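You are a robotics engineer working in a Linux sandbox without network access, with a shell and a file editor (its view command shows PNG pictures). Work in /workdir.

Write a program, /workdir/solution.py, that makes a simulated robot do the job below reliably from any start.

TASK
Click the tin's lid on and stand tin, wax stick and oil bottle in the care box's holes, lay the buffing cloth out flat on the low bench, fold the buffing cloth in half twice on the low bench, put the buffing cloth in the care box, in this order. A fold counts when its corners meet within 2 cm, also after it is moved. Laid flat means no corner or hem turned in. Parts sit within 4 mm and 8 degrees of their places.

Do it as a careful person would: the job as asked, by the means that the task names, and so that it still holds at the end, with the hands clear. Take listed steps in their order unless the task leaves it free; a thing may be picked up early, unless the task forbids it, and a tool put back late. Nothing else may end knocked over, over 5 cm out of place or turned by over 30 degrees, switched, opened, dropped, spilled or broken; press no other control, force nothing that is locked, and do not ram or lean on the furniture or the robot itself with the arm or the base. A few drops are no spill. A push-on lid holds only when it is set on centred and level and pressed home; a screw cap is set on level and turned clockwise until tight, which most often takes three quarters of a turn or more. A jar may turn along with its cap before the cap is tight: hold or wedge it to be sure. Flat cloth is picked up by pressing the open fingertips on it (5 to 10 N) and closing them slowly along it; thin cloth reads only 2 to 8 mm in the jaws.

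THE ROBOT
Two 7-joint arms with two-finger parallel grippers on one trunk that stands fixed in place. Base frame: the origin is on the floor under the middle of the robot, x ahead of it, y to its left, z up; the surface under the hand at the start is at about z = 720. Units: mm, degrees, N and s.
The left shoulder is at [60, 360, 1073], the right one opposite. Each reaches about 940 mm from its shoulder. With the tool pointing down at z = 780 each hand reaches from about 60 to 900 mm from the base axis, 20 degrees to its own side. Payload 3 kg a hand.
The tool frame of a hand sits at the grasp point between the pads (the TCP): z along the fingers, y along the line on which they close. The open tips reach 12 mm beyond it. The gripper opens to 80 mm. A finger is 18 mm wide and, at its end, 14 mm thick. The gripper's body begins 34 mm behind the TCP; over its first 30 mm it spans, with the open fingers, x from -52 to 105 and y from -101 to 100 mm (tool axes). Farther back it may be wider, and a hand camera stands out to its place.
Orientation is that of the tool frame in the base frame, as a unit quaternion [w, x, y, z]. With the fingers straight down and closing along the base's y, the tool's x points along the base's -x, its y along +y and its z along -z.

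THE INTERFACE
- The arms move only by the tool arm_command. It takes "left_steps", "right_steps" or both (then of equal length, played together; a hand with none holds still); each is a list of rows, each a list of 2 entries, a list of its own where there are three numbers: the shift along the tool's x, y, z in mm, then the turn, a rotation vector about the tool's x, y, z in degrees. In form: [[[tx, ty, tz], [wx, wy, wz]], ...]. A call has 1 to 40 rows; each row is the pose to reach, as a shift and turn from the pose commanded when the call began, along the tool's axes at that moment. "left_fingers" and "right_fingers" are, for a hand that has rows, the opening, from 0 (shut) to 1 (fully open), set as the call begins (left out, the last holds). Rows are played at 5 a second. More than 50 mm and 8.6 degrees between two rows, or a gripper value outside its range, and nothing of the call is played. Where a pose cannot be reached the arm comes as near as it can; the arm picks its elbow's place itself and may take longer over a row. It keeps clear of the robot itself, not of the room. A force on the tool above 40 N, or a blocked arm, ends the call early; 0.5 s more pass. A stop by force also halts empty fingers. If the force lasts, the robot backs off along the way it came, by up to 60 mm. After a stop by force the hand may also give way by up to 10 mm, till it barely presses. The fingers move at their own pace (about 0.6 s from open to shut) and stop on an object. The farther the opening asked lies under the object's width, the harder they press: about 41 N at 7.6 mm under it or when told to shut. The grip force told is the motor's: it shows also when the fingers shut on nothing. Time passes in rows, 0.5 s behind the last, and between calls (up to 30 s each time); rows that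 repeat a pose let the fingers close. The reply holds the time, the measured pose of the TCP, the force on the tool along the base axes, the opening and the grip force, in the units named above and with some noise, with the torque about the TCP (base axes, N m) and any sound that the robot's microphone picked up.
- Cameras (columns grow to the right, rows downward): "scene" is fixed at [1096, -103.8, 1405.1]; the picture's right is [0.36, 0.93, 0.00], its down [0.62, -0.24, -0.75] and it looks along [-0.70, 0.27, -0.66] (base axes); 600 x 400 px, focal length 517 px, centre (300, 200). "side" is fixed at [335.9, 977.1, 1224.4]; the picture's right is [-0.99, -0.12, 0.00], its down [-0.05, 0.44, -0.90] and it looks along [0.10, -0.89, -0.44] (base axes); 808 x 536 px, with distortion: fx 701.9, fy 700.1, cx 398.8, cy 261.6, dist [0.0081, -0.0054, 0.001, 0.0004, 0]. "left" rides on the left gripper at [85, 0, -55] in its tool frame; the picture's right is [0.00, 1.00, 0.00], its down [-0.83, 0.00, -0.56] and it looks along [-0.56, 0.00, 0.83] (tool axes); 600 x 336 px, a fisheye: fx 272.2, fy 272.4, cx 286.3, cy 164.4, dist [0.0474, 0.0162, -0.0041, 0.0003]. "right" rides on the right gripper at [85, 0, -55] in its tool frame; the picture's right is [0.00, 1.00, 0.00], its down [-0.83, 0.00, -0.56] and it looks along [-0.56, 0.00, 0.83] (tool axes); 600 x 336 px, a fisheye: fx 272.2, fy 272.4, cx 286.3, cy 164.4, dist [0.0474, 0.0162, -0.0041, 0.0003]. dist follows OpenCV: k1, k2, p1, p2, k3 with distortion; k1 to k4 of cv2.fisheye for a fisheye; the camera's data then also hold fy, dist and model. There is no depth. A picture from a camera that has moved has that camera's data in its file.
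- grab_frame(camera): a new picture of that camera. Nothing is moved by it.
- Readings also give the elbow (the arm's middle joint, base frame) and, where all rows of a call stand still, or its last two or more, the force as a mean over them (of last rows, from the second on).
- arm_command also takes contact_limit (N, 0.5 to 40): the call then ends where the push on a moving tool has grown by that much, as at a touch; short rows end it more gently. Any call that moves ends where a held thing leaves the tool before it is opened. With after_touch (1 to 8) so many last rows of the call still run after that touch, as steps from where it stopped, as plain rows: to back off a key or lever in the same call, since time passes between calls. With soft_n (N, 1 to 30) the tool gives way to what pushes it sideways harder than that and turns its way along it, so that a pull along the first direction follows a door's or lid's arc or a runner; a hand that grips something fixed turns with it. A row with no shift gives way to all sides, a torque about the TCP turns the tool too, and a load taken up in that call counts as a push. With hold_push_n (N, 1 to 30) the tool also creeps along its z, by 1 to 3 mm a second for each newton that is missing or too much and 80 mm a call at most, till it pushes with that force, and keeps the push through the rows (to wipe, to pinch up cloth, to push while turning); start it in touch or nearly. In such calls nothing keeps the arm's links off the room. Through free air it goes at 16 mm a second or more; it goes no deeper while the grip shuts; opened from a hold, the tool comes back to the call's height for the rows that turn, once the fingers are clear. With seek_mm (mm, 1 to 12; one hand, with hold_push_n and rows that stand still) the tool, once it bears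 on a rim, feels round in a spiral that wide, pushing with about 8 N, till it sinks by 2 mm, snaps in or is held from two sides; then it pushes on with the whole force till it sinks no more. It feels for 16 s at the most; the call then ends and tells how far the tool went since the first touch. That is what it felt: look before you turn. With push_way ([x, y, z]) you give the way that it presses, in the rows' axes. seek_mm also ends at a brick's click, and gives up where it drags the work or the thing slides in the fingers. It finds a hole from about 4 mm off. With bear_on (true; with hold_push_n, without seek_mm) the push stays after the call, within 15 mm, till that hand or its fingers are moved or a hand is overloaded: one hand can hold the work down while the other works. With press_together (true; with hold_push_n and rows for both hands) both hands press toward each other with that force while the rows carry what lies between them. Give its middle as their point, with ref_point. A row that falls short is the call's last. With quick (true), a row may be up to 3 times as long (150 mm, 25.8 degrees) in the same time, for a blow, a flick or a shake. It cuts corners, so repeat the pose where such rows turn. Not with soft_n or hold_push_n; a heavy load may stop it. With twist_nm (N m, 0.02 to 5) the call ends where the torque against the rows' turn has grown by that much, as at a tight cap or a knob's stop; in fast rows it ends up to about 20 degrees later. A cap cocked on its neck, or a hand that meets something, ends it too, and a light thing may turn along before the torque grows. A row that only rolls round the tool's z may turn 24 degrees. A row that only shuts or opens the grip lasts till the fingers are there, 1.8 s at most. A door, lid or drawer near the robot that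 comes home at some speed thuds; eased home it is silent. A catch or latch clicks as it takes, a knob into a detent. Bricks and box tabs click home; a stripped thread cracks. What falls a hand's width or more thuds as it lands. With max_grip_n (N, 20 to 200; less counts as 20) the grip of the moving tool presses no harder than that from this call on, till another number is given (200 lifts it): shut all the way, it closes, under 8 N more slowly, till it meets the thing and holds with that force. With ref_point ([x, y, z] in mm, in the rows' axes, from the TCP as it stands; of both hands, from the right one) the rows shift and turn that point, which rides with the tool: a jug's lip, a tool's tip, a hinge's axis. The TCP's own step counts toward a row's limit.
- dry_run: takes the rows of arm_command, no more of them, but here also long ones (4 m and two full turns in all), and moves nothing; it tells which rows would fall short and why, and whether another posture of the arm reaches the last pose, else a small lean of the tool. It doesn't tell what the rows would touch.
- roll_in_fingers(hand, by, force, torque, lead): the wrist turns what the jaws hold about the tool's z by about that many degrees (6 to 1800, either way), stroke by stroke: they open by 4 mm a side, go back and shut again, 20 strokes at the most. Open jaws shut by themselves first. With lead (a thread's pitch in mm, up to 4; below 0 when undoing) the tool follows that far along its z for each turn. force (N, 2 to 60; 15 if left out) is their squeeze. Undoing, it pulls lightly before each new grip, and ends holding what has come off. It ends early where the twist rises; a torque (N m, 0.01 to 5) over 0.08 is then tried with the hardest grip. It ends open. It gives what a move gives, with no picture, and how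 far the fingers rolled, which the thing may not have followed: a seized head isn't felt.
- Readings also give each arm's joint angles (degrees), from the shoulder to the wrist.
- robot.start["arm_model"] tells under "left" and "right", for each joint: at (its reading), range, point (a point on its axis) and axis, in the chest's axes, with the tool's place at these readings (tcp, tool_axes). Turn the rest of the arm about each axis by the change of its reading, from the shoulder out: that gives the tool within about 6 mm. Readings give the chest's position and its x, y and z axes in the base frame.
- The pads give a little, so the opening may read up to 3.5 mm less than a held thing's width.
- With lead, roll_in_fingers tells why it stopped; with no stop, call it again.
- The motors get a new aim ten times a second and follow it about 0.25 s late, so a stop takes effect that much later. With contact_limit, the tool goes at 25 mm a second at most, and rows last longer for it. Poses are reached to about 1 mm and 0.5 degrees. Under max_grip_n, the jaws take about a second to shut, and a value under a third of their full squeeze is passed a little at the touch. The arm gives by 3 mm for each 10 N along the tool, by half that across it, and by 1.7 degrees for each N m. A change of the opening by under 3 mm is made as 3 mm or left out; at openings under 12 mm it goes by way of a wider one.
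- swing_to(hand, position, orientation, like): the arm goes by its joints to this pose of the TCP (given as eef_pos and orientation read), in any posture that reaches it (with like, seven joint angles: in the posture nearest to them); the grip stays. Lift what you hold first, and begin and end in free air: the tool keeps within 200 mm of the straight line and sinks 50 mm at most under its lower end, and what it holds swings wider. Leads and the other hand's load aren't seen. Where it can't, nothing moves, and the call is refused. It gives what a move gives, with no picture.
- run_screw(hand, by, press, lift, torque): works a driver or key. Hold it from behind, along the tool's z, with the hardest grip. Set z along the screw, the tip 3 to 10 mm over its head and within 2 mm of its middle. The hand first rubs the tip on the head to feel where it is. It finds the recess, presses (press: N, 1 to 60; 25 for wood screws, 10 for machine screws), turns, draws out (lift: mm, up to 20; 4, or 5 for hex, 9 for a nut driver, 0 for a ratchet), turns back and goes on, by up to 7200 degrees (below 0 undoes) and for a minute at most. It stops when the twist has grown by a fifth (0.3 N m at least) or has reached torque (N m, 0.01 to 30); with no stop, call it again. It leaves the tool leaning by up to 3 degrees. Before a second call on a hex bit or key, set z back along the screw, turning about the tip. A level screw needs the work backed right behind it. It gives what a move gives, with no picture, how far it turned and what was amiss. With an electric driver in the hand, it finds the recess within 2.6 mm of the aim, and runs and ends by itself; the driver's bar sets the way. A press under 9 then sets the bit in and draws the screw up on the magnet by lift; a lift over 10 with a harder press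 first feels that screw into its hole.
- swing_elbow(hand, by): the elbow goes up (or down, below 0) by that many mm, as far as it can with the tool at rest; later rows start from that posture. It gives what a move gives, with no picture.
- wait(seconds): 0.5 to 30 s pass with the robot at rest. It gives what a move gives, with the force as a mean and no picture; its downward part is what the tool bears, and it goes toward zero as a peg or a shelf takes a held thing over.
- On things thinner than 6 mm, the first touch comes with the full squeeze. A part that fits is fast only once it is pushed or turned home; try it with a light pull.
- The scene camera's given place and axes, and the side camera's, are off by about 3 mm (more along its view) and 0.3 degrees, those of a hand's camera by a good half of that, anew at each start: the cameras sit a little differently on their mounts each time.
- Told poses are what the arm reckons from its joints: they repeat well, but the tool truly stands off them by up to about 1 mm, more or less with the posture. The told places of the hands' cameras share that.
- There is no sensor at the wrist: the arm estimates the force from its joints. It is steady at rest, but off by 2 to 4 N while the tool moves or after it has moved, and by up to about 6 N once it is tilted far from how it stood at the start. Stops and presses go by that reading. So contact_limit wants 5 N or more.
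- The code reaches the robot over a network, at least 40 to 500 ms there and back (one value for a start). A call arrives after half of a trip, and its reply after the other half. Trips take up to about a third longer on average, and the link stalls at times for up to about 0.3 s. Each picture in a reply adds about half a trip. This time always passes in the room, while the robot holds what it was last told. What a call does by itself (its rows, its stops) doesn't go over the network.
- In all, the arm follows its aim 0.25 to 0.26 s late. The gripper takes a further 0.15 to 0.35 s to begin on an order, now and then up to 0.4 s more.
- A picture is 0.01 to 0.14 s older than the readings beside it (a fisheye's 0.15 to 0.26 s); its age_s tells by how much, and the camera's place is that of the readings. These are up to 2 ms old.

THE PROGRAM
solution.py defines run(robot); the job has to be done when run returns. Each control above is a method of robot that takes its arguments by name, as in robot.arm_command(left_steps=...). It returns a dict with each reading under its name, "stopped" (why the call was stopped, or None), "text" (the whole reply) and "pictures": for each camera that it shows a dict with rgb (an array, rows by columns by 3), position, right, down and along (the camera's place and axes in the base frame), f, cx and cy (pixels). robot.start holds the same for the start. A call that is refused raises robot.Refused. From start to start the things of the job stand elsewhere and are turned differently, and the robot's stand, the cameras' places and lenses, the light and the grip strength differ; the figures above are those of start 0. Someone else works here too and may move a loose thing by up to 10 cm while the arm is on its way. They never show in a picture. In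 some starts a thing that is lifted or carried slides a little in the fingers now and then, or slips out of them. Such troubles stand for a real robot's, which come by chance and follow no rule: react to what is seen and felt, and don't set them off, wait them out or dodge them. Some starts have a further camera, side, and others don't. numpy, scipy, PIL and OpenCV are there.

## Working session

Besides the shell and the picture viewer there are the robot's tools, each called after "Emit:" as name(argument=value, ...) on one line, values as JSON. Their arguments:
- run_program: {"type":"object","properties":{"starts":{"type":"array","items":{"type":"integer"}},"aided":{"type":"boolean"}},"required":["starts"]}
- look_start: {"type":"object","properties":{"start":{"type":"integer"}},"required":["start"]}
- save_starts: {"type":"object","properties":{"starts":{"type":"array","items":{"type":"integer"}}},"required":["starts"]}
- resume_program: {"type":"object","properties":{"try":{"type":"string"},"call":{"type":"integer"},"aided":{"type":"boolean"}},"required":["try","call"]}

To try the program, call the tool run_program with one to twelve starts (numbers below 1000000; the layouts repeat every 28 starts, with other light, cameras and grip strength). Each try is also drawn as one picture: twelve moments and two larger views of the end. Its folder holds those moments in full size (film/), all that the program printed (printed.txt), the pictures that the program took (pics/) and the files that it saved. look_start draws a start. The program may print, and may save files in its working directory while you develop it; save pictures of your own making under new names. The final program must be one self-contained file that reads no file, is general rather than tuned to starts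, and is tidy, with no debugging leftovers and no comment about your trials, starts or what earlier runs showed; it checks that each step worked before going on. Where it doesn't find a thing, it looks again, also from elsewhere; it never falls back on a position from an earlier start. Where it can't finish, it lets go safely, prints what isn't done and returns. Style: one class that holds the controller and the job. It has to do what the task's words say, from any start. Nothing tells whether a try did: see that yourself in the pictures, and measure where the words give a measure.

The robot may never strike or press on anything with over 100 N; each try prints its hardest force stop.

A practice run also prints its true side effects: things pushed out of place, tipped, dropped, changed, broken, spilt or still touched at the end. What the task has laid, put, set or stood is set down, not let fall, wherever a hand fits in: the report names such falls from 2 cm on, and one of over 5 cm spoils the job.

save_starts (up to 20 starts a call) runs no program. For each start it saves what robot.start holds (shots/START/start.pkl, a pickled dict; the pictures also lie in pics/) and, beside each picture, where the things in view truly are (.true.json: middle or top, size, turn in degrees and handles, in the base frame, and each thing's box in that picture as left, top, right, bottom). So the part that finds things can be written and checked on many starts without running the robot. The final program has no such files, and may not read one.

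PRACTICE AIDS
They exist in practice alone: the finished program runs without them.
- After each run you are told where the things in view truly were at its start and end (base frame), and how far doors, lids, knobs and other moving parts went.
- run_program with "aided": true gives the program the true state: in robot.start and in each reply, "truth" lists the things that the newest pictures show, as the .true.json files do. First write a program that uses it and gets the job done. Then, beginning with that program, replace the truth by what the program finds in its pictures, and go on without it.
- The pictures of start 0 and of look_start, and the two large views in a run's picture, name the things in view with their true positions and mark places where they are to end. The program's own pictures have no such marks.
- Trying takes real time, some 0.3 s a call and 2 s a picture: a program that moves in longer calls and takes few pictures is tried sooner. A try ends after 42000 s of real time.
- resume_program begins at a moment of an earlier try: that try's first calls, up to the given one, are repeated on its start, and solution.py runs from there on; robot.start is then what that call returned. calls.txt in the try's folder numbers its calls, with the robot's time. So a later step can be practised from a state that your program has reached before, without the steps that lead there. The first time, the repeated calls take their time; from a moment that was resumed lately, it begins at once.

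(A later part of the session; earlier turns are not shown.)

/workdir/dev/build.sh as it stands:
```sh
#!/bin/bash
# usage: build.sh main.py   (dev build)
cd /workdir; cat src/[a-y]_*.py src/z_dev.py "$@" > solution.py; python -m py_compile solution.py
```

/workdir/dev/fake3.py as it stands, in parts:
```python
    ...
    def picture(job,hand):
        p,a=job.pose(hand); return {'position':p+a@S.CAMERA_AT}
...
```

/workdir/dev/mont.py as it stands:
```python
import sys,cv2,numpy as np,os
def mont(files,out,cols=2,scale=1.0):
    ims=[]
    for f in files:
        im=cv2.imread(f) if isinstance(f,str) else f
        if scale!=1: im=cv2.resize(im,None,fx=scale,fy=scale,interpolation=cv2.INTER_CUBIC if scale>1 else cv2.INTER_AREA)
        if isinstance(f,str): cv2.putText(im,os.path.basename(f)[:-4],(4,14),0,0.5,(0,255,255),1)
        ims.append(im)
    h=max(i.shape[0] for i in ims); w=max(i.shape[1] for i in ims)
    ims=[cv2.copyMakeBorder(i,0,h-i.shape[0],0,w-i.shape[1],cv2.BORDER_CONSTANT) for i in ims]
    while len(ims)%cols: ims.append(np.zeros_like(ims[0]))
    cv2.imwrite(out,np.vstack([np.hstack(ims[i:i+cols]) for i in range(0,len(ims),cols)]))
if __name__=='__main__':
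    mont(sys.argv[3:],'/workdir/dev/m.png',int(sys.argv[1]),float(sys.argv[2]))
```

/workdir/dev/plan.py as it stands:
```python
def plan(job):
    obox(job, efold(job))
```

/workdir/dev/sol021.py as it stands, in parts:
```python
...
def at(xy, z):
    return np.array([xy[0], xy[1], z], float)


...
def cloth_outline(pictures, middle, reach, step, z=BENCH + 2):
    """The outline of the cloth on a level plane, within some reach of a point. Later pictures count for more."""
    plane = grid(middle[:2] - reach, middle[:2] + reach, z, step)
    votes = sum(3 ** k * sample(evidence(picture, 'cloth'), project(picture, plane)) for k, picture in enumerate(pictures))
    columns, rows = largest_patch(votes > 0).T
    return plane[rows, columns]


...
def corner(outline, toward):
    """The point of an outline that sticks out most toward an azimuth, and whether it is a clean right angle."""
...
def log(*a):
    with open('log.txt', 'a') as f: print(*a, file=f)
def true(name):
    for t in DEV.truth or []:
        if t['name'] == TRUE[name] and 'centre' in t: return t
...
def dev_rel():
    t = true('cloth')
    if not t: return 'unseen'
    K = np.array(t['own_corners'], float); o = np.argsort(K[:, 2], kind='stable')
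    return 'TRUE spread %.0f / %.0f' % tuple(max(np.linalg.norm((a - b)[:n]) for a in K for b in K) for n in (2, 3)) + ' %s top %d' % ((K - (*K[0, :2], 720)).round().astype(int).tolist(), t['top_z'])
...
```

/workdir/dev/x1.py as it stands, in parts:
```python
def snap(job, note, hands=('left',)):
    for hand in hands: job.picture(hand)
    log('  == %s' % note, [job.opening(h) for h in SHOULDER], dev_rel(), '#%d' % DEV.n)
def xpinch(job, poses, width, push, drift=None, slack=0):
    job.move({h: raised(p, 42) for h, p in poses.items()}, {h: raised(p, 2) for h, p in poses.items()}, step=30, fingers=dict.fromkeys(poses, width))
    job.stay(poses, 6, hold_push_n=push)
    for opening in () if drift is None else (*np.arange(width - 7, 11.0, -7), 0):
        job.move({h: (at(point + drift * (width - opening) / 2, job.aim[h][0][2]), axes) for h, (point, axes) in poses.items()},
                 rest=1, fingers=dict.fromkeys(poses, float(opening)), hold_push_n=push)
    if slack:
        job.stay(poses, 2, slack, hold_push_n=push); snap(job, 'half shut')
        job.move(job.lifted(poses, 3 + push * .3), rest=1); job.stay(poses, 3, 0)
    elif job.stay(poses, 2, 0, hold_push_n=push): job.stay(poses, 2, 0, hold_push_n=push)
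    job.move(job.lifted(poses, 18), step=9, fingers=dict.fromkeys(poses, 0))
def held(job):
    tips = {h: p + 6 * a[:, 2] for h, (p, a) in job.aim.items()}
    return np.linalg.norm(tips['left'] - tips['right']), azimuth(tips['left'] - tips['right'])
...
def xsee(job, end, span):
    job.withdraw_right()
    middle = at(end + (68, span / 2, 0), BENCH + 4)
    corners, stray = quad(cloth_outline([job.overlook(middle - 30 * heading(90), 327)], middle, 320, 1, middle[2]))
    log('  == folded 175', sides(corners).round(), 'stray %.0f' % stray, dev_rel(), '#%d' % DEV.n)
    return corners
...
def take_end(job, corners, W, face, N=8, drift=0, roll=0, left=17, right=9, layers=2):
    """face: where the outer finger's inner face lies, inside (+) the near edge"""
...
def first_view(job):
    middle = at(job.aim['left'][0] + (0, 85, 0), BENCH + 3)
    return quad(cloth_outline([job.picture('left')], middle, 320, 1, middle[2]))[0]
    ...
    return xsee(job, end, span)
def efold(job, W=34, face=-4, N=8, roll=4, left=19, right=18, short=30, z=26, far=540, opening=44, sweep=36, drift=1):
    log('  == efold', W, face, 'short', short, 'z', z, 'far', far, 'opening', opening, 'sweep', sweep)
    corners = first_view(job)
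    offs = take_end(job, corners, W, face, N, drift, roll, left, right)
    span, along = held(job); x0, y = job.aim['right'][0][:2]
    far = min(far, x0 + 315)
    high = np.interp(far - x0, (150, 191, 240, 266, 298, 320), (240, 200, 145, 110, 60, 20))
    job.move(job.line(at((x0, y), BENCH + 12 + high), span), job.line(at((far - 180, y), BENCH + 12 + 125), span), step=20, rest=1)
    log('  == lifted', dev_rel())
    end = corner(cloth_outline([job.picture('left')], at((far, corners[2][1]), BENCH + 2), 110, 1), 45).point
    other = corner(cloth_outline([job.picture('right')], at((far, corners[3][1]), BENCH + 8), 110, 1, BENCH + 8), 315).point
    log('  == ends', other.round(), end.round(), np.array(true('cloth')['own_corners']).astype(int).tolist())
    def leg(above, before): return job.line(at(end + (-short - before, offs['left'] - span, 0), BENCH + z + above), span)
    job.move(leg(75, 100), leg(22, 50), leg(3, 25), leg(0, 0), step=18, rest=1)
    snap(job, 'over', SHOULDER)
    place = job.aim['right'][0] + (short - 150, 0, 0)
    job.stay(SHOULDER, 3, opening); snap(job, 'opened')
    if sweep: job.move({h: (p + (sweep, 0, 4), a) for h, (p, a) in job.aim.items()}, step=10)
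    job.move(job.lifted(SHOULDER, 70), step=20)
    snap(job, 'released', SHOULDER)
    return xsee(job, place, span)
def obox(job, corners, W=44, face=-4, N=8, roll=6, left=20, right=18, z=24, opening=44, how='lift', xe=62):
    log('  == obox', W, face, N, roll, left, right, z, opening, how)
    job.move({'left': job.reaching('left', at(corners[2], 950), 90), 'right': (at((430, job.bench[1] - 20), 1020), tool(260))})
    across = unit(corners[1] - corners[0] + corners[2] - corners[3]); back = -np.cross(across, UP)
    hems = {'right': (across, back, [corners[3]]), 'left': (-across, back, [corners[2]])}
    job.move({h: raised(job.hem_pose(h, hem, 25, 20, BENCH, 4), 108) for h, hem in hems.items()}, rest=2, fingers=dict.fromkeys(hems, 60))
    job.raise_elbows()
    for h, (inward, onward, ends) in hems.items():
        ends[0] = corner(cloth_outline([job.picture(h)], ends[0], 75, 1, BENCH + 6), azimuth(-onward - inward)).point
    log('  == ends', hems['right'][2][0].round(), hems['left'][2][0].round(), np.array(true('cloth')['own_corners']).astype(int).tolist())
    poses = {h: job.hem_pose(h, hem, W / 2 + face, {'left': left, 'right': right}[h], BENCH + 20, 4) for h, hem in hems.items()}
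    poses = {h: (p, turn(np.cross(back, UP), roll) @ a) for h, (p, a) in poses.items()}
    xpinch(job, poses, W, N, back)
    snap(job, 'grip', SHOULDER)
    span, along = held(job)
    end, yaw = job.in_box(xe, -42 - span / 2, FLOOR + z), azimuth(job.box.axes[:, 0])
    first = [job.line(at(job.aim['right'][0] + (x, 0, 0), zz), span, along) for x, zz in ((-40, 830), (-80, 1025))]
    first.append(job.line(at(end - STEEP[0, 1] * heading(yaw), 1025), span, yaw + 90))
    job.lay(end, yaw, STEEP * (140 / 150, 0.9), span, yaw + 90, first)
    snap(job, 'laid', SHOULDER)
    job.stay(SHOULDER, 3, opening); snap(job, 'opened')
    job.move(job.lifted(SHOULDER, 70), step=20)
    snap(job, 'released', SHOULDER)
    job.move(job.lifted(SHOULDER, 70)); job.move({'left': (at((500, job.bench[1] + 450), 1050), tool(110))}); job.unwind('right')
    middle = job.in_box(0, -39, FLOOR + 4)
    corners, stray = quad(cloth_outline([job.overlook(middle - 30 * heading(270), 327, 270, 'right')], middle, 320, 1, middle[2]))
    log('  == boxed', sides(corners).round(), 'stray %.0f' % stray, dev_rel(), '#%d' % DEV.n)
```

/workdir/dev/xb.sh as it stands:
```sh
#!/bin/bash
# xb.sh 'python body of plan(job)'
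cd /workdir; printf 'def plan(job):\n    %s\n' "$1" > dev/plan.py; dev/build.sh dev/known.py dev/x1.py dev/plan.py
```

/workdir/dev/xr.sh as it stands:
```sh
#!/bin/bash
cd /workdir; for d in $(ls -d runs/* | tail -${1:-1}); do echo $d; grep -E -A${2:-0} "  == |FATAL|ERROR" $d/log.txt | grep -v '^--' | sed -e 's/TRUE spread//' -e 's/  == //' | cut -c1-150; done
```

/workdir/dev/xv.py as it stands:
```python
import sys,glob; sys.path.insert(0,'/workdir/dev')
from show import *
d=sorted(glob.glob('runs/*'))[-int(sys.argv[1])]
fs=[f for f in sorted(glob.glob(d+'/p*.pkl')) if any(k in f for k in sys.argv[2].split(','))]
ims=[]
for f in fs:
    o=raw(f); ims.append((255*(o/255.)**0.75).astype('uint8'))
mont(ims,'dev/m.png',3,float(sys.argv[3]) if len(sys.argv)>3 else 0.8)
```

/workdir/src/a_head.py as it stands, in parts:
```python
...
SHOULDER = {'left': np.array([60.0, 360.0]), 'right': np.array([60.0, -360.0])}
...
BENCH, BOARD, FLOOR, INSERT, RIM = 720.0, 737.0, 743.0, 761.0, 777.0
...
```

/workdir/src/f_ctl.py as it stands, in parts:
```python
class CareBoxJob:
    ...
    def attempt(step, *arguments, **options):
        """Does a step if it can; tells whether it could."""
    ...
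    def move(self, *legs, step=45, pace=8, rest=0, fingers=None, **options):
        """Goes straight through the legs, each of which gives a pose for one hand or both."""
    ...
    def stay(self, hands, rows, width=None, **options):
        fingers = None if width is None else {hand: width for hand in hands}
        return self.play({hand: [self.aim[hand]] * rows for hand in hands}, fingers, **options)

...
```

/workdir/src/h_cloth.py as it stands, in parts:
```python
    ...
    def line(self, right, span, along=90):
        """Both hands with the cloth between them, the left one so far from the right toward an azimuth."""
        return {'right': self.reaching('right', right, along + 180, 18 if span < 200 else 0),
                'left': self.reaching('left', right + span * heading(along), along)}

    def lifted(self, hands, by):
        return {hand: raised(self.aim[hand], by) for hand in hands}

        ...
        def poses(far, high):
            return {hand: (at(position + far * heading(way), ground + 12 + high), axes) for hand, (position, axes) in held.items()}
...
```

View /workdir/dev/m.png

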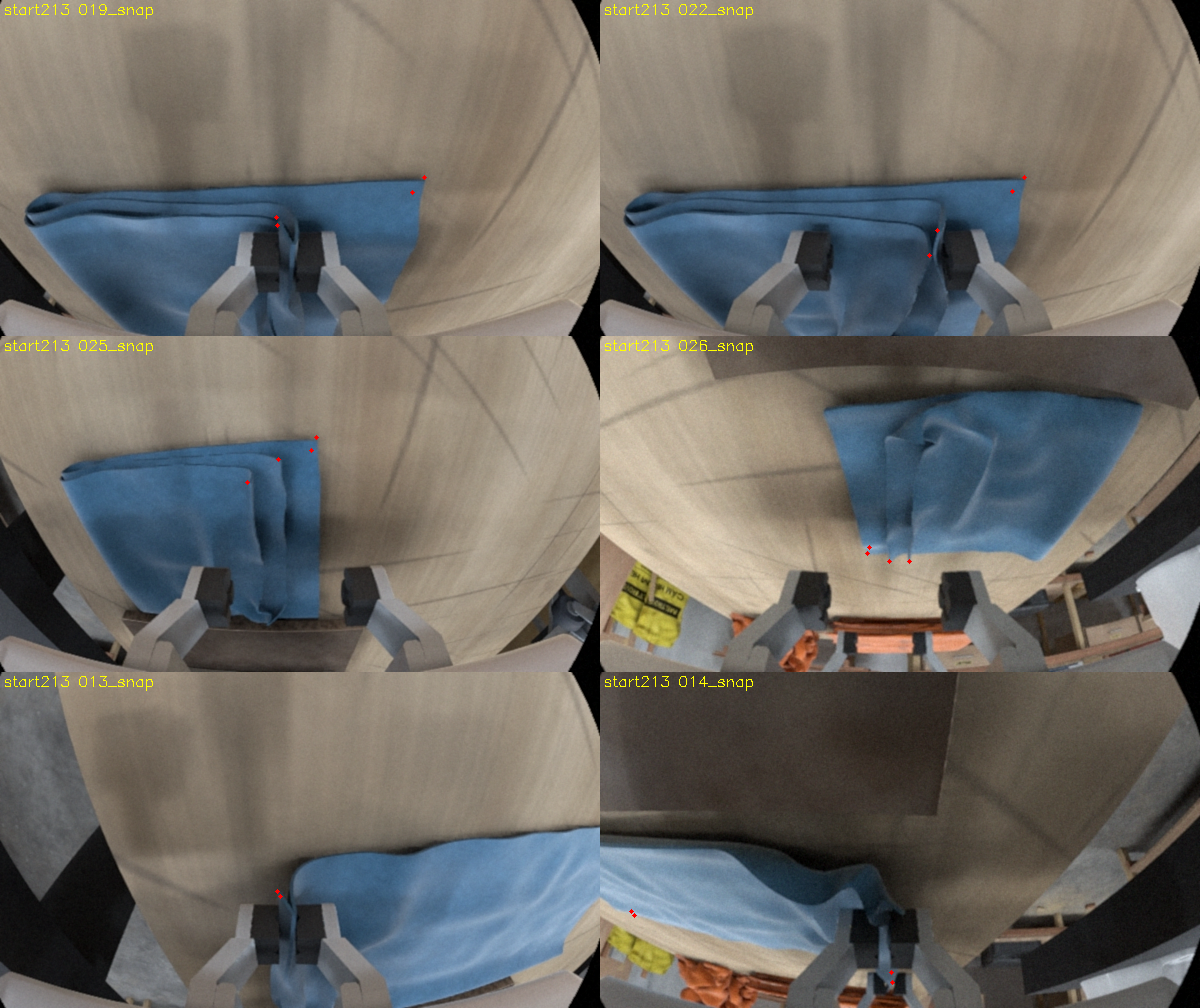

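```bash
cd /workdir && python - <<'E'
s=open('dev/x1.py').read()
s=s.replace("""        job.move({h: (at(point + drift * (width - opening) / 2, job.aim[h][0][2]), axes) for h, (point, axes) in poses.items()},
                 rest=1, fingers=dict.fromkeys(poses, float(opening)), hold_push_n=push)""","""        job.attempt(job.move, {h: (at(point + drift * (width - opening) / 2, job.aim[h][0][2]), axes) for h, (point, axes) in poses.items()},
                 rest=1, fingers=dict.fromkeys(poses, float(opening)), hold_push_n=push)""")
s=s.replace("(*np.arange(width - 7, 11.0, -7), 0):\n        job.attempt","(*np.arange(width - 9, 12.5, -9), 0):\n        job.attempt")
a=s.index('def efold'); b=s.index('def obox')
s=s[:a]+'''def efold(job, W=34, face=-4, N=8, roll=4, left=19, right=18, short=35, z=26, far=540, opening=44, sweep=50, drift=1, apex=(160, 139), low=22):
    log('  == efold', W, face, 'short', short, 'z', z, 'far', far, 'opening', opening, 'sweep', sweep, 'apex', apex, 'right', right)
    corners = first_view(job)
    offs = take_end(job, corners, W, face, N, drift, roll, left, right)
    span, along = held(job); x0, y = job.aim['right'][0][:2]
    far = min(far, x0 + 315)
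    high = np.interp(far - x0, (150, 191, 240, 266, 298, 320), (240, 200, 145, 110, 60, 20))
    job.move(job.line(at((x0, y), BENCH + 12 + high), span), job.line(at((far - 175, y), BENCH + 12 + 125), span), step=20, rest=1)
    log('  == lifted', dev_rel())
    end = corner(cloth_outline([job.picture('left')], at((far, corners[2][1]), BENCH + 2), 110, 1), 45).point
    other = corner(cloth_outline([job.picture('right')], at((far, corners[3][1]), BENCH + 8), 110, 1, BENCH + 8), 315).point
    log('  == ends', other.round(), end.round(), np.array(true('cloth')['own_corners']).astype(int).tolist())
    def leg(before, above): return job.line(at(end + (-before, offs['left'] - span, 0), BENCH + 12 + above), span)
    job.move(leg(*apex), leg(95, 80), leg(short + 20, z + 9), leg(short, z - 12), step=18, rest=1)
    snap(job, 'over', SHOULDER)
    place = job.aim['right'][0] + (short - 150, 0, 0)
    job.stay(SHOULDER, 3, opening); snap(job, 'opened')
    if sweep:
        job.move(leg(short - 8, low - 12), leg(short - sweep, low - 12), step=10); snap(job, 'swept')
        job.stay(SHOULDER, 4, hold_push_n=5)
    job.move(job.lifted(SHOULDER, 70), step=20)
    snap(job, 'released', SHOULDER)
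    return xsee(job, place, span)
'''+s[b:]
open('dev/x1.py','w').write(s)
E
dev/xb.sh 'obox(job, efold(job, right=12), opening=60, z=26)'
```

```text
(no output)
```

Emit:
resume_program(try="022_start213", call=201, aided=true)

```text
start 213: the program ran to its end; ended at 393 s after 45 calls; force stops 1, the hardest at 40 N; side effects: care cloth is still touched; picture: runs/031_start213/film.png
truly, at the start (base frame, mm): polish tin middle [407.0, 68.0, 754.0], turned -90.0 degrees; wax stick middle [545.0, 38.0, 768.0], turned -82.0 degrees; oil bottle middle [600.0, 38.0, 783.0], turned -90.0 degrees; polish lid middle [488.0, 38.0, 743.0], turned -90.0 degrees; buffing cloth middle [485.0, 270.0, 738.0], its own corners [[451.0, 365.0, 721.0], [489.0, 250.0, 721.0], [615.0, 134.0, 721.0], [400.0, 308.0, 721.0]], 27% lying open; low bench top [633.0, 240.0, 720.0], turned -90.0 degrees; care box top [500.0, -219.0, 743.0], turned -90.0 degrees; care box middle [500.0, -180.0, 757.0], turned -90.0 degrees; care kit board middle [500.0, -130.0, 735.0], turned -90.0 degrees; folded orange t-shirt middle [520.0, 711.0, 749.0], turned -89.0 degrees; folded orange t-shirt middle [526.0, 703.0, 729.0], turned -91.0 degrees
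truly, at the end (base frame, mm): polish tin middle [434.0, -64.0, 760.0], turned 159.0 degrees; wax stick middle [510.0, -64.0, 774.0], turned -90.0 degrees; oil bottle middle [572.0, -64.0, 789.0], turned -90.0 degrees; polish lid middle [434.0, -64.0, 775.0], turned -106.0 degrees; buffing cloth middle [390.0, -203.0, 957.0], its own corners [[401.0, -115.0, 1015.0], [385.0, -129.0, 1044.0], [399.0, -126.0, 1017.0], [398.0, -119.0, 1007.0]], 7% lying open; low bench top [633.0, 240.0, 720.0], turned -90.0 degrees; care box top [500.0, -220.0, 743.0], turned -90.0 degrees; care box middle [500.0, -181.0, 757.0], turned -90.0 degrees; care kit board middle [500.0, -130.0, 735.0], turned -90.0 degrees
```

```bash
cd /workdir; dev/xr.sh; python dev/xv.py 1 snap,overlook 0.65
```

```text
runs/031_start213
efold 34 -4 short 35 z 26 far 540 opening 44 sweep 50 apex (160, 139) right 12
take_end 34 -4 8 1 4 19 12
grip [6.8, 2.9]  325 / 326 [[0, 0, 24], [2, -9, 16], [321, -7, 1], [325, 3, 3]] top 753 #13
lifted  187 / 228 [[0, 0, 133], [0, -9, 124], [184, -22, 1], [187, -13, 3]] top 860
ends [557. 108. 728.] [548. 277. 722.] [[361, 292, 853], [361, 283, 844], [545, 270, 721], [548, 279, 723]]
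over [6.8, 2.9]  38 / 42 [[0, 0, 20], [1, -9, 12], [35, -9, 1], [38, 0, 3]] top 749 #19
opened [43.9, 43.6]  32 / 37 [[0, 0, 18], [-17, -12, 22], [10, -9, 1], [13, 0, 3]] top 749 #21
swept [43.9, 43.6]  23 / 29 [[0, 0, 16], [-15, -15, 21], [-1, -7, 1], [1, 2, 4]] top 743 #23
released [43.9, 43.6]  18 / 24 [[0, 0, 13], [-11, -13, 20], [-3, -8, 1], [-1, 2, 4]] top 749 #27
folded 175 [173. 173. 176. 176.] stray 5  18 / 24 [[0, 0, 13], [-11, -13, 20], [-3, -8, 1], [-1, 2, 4]] top 749 #30
obox 44 -4 8 6 20 18 26 60 lift
ends [582. 111. 726.] [562. 280. 726.] [[564, 280, 733], [553, 267, 740], [561, 272, 721], [563, 282, 724]]
ERROR (attempt) move stopped in row 2 (right hand): the held thing left the tool; the commanded pose is now the measured one
grip [6.8, 4.3]  16 / 37 [[0, 0, 20], [-12, -10, 50], [0, -8, 25], [-2, 2, 17]] top 770 #44
FATAL ine 1149, in lay
```

View /workdir/dev/m.png

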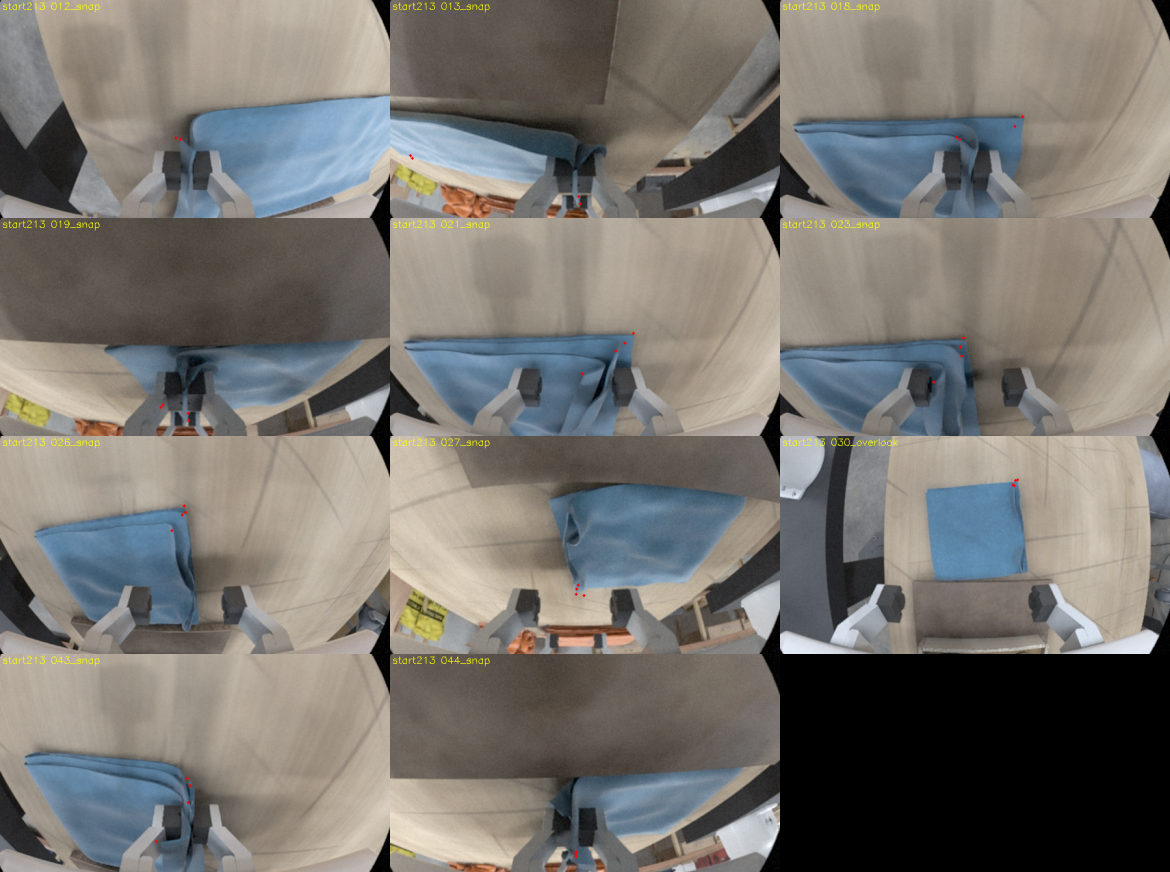

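```bash
cd /workdir && grep -v -E "picture|cloth \[" runs/031*/log.txt | cut -c1-230 | tail -16; head -5 runs/031*/calls.txt | cut -c1-150; tail -3 runs/031*/calls.txt | cut -c1-150; grep -E "^  #[0-9]+ l" runs/031*/log.txt | awk '{print $1,$3,$4,$5,$6}' | tr '\n' ';'; grep -E "stopped" runs/030*/log.txt | cut -c1-200;  python dev/show.py raw 2 1.0 runs/031*/p021_snap.pkl runs/031*/p023_snap.pkl runs/031*/p026_snap.pkl runs/031*/p027_snap.pkl
```

```text
  #41 l t=385.9 rt=524 n=2 hold_p at [525. 256. 738.] err [-0.3 -0.2  0.2] 0.2 F [-0. -1.  7.] op 6.8 J [-1, 31, 11, 135, -12, 20, -64]  
  #42 r t=386.9 rt=538 n=2  at [539. 126. 750.] err [-2.4 -0.4 -5.2] 0.3 F [ 0.  0. -2.] op 4.3 J [32, 50, 13, 97, 17, 30, -70]  
  #42 l t=386.9 rt=538 n=2  at [524. 256. 754.] err [-0.7  0.4 -2.9] 0.1 F [-2.  0.  1.] op 6.8 J [-1, 29, 12, 136, -11, 22, -64]  
  == grip [6.8, 4.3] TRUE spread 16 / 37 [[0, 0, 20], [-12, -10, 50], [0, -8, 25], [-2, 2, 17]] top 770 #44
  #45 r t=393.1 rt=633 n=26  at [ 397. -283. 1025.] err [-17.1   4.7 101.3] 0.7 F [ 0. 17. -0.] op 4.3 J [-101, 45, 120, 144, -31, 84, -47]  {'left hand out of reach, approached as far as the arm can': 'row 21 (row 21: the arm wou
  #45 l t=393.1 rt=633 n=26  at [ 399. -133. 1028.] err [-14.9  24.5 103.6] 0.6 F [ -1. -18.   1.] op 6.5 J [17, 14, 41, 111, -10, 58, -27]  {'left hand out of reach, approached as far as the arm can': 'row 21 (row 21: the arm wou
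FATAL ine 1149, in lay
    self.move(*first, legs[0], step=35, rest=2)
    ~~~~~~~~~^^^^^^^^^^^^^^^^^^^^^^^^^^^^^^^^^^
  File "solution.py", line 567, in move
    return self.play({hand: path[1:] + path[-1:] * rest for hand, path in paths.items()}, fingers, **options)
           ~~~~~~~~~^^^^^^^^^^^^^^^^^^^^^^^^^^^^^^^^^^^^^^^^^^^^^^^^^^^^^^^^^^^^^^^^^^^^^^^^^^^^^^^^^^^^^^^^^
  File "solution.py", line 556, in play
    raise RuntimeError(stopped or 'an arm fell short')
RuntimeError: an arm fell short

1 1.7 s swing_to
2 4.5 s arm_command
3 4.5 s grab_frame
4 8.2 s arm_command
5 8.2 s grab_frame
244 386.9 s grab_frame
245 387.1 s grab_frame
246 393.1 s arm_command
#2 t=337.6 rt=12 n=11 at;#5 t=339.3 rt=23 n=4 at;#6 t=341.0 rt=42 n=6 hold_p;#7 t=342.3 rt=56 n=2 hold_p;#8 t=343.9 rt=75 n=2 hold_p;#9 t=345.4 rt=96 n=2 hold_p;#10 t=346.4 rt=108 n=2 hold_p;#11 t=347.4 rt=121 n=2 at;#14 t=351.9 rt=185 n=18 at;#17 t=355.5 rt=239 n=14 at;#20 t=357.4 rt=267 n=3 at;#22 t=359.4 rt=297 n=6 at;#24 t=360.9 rt=321 n=4 hold_p;#25 t=362.3 rt=337 n=4 at;#28 t=366.7 rt=353 n=14 at;#29 t=369.3 rt=361 n=10 at;#31 t=371.9 rt=370 n=5 at;#32 t=375.4 rt=381 n=11 at;#35 t=377.3 rt=394 n=4 at;#36 t=379.1 rt=422 n=6 hold_p;#37 t=380.6 rt=444 n=2 hold_p;#38 t=382.1 rt=466 n=2 hold_p;#39 t=383.4 rt=487 n=2 hold_p;#40 t=384.9 rt=511 n=2 hold_p;#41 t=385.9 rt=524 n=2 hold_p;#42 t=386.9 rt=538 n=2 at;#45 t=393.1 rt=633 n=26 at;  #7 r t=342.3 rt=49 n=2 hold_p at [362. 148. 737.] err [-0.8  1.3  0.4] 0.3 F [-0.  0. -1.] op 27.0 J [48, 41, 11, 124, 8, -2, -42] stopped in row 2 (left hand): the force on the tool passed its limi
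  #7 l t=342.3 rt=49 n=2 hold_p at [363. 273. 734.] err [-0.6  0.6 -0.3] 0.3 F [-2.  0.  8.] op 27.0 J [28, 25, -16, 166, -22, -16, -56] stopped in row 2 (left hand): the force on the tool passed its 
  #38 r t=380.7 rt=337 n=2 hold_p at [557. 136. 737.] err [ 0.4  0.2 -0.1] 0.2 F [1. 1. 0.] op 20.9 J [32, 54, 13, 91, 15, 30, -67] stopped in row 2 (right hand): the held thing left the tool; the com
  #38 l t=380.7 rt=337 n=2 hold_p at [547. 264. 736.] err [ 1.9 -0.2  0.3] 0.4 F [ 1. -1.  4.] op 21.6 J [-5, 34, 13, 130, -15, 24, -65] stopped in row 2 (right hand): the held thing left the tool; th
    raise RuntimeError(stopped or 'an arm fell short')
RuntimeError: stopped in row 2 (right hand): the held thing left the tool; the commanded pose is now the measured one
```

View /workdir/dev/m.png

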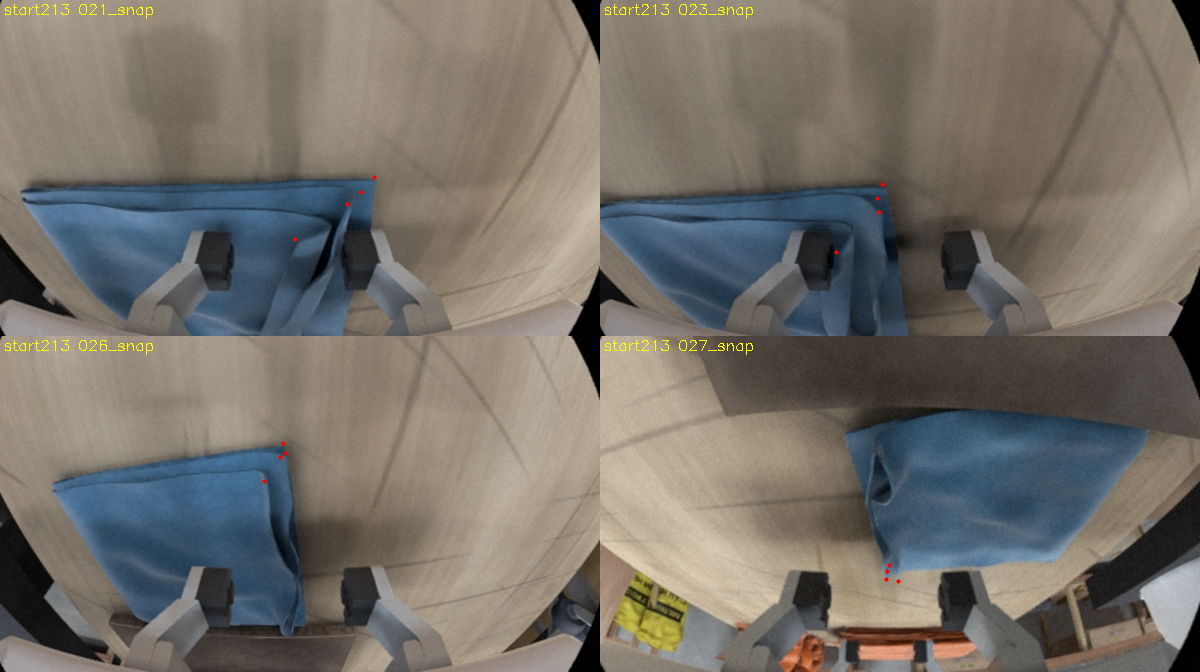

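```bash
cd /workdir; ls; wc -l src/*.py dev/x1.py; cat dev/xb.sh dev/xr.sh dev/build.sh
```

```text
__pycache__
dev
pics
runs
shots
solution.py
src
src_bak_014
src_bak_015
src_bak_020
src_bak_021
start0
   49 src/a_head.py
    4 src/b_colours.py
   56 src/c_geom.py
   54 src/c_geom2.py
  249 src/d_see.py
   80 src/e_sheet.py
  173 src/f_ctl.py
  340 src/g_rigid.py
  482 src/h_cloth.py
   33 src/i_job.py
   47 src/z_dev.py
  210 dev/x1.py
 1777 total
#!/bin/bash
# xb.sh 'python body of plan(job)'
cd /workdir; printf 'def plan(job):\n    %s\n' "$1" > dev/plan.py; dev/build.sh dev/known.py dev/x1.py dev/plan.py
#!/bin/bash
cd /workdir; for d in $(ls -d runs/* | tail -${1:-1}); do echo $d; grep -E -A${2:-0} "  == |FATAL|ERROR" $d/log.txt | grep -v '^--' | sed -e 's/TRUE spread//' -e 's/  == //' | cut -c1-150; done
#!/bin/bash
# usage: build.sh main.py   (dev build)
cd /workdir; cat src/[a-y]_*.py src/z_dev.py "$@" > solution.py; python -m py_compile solution.py
```

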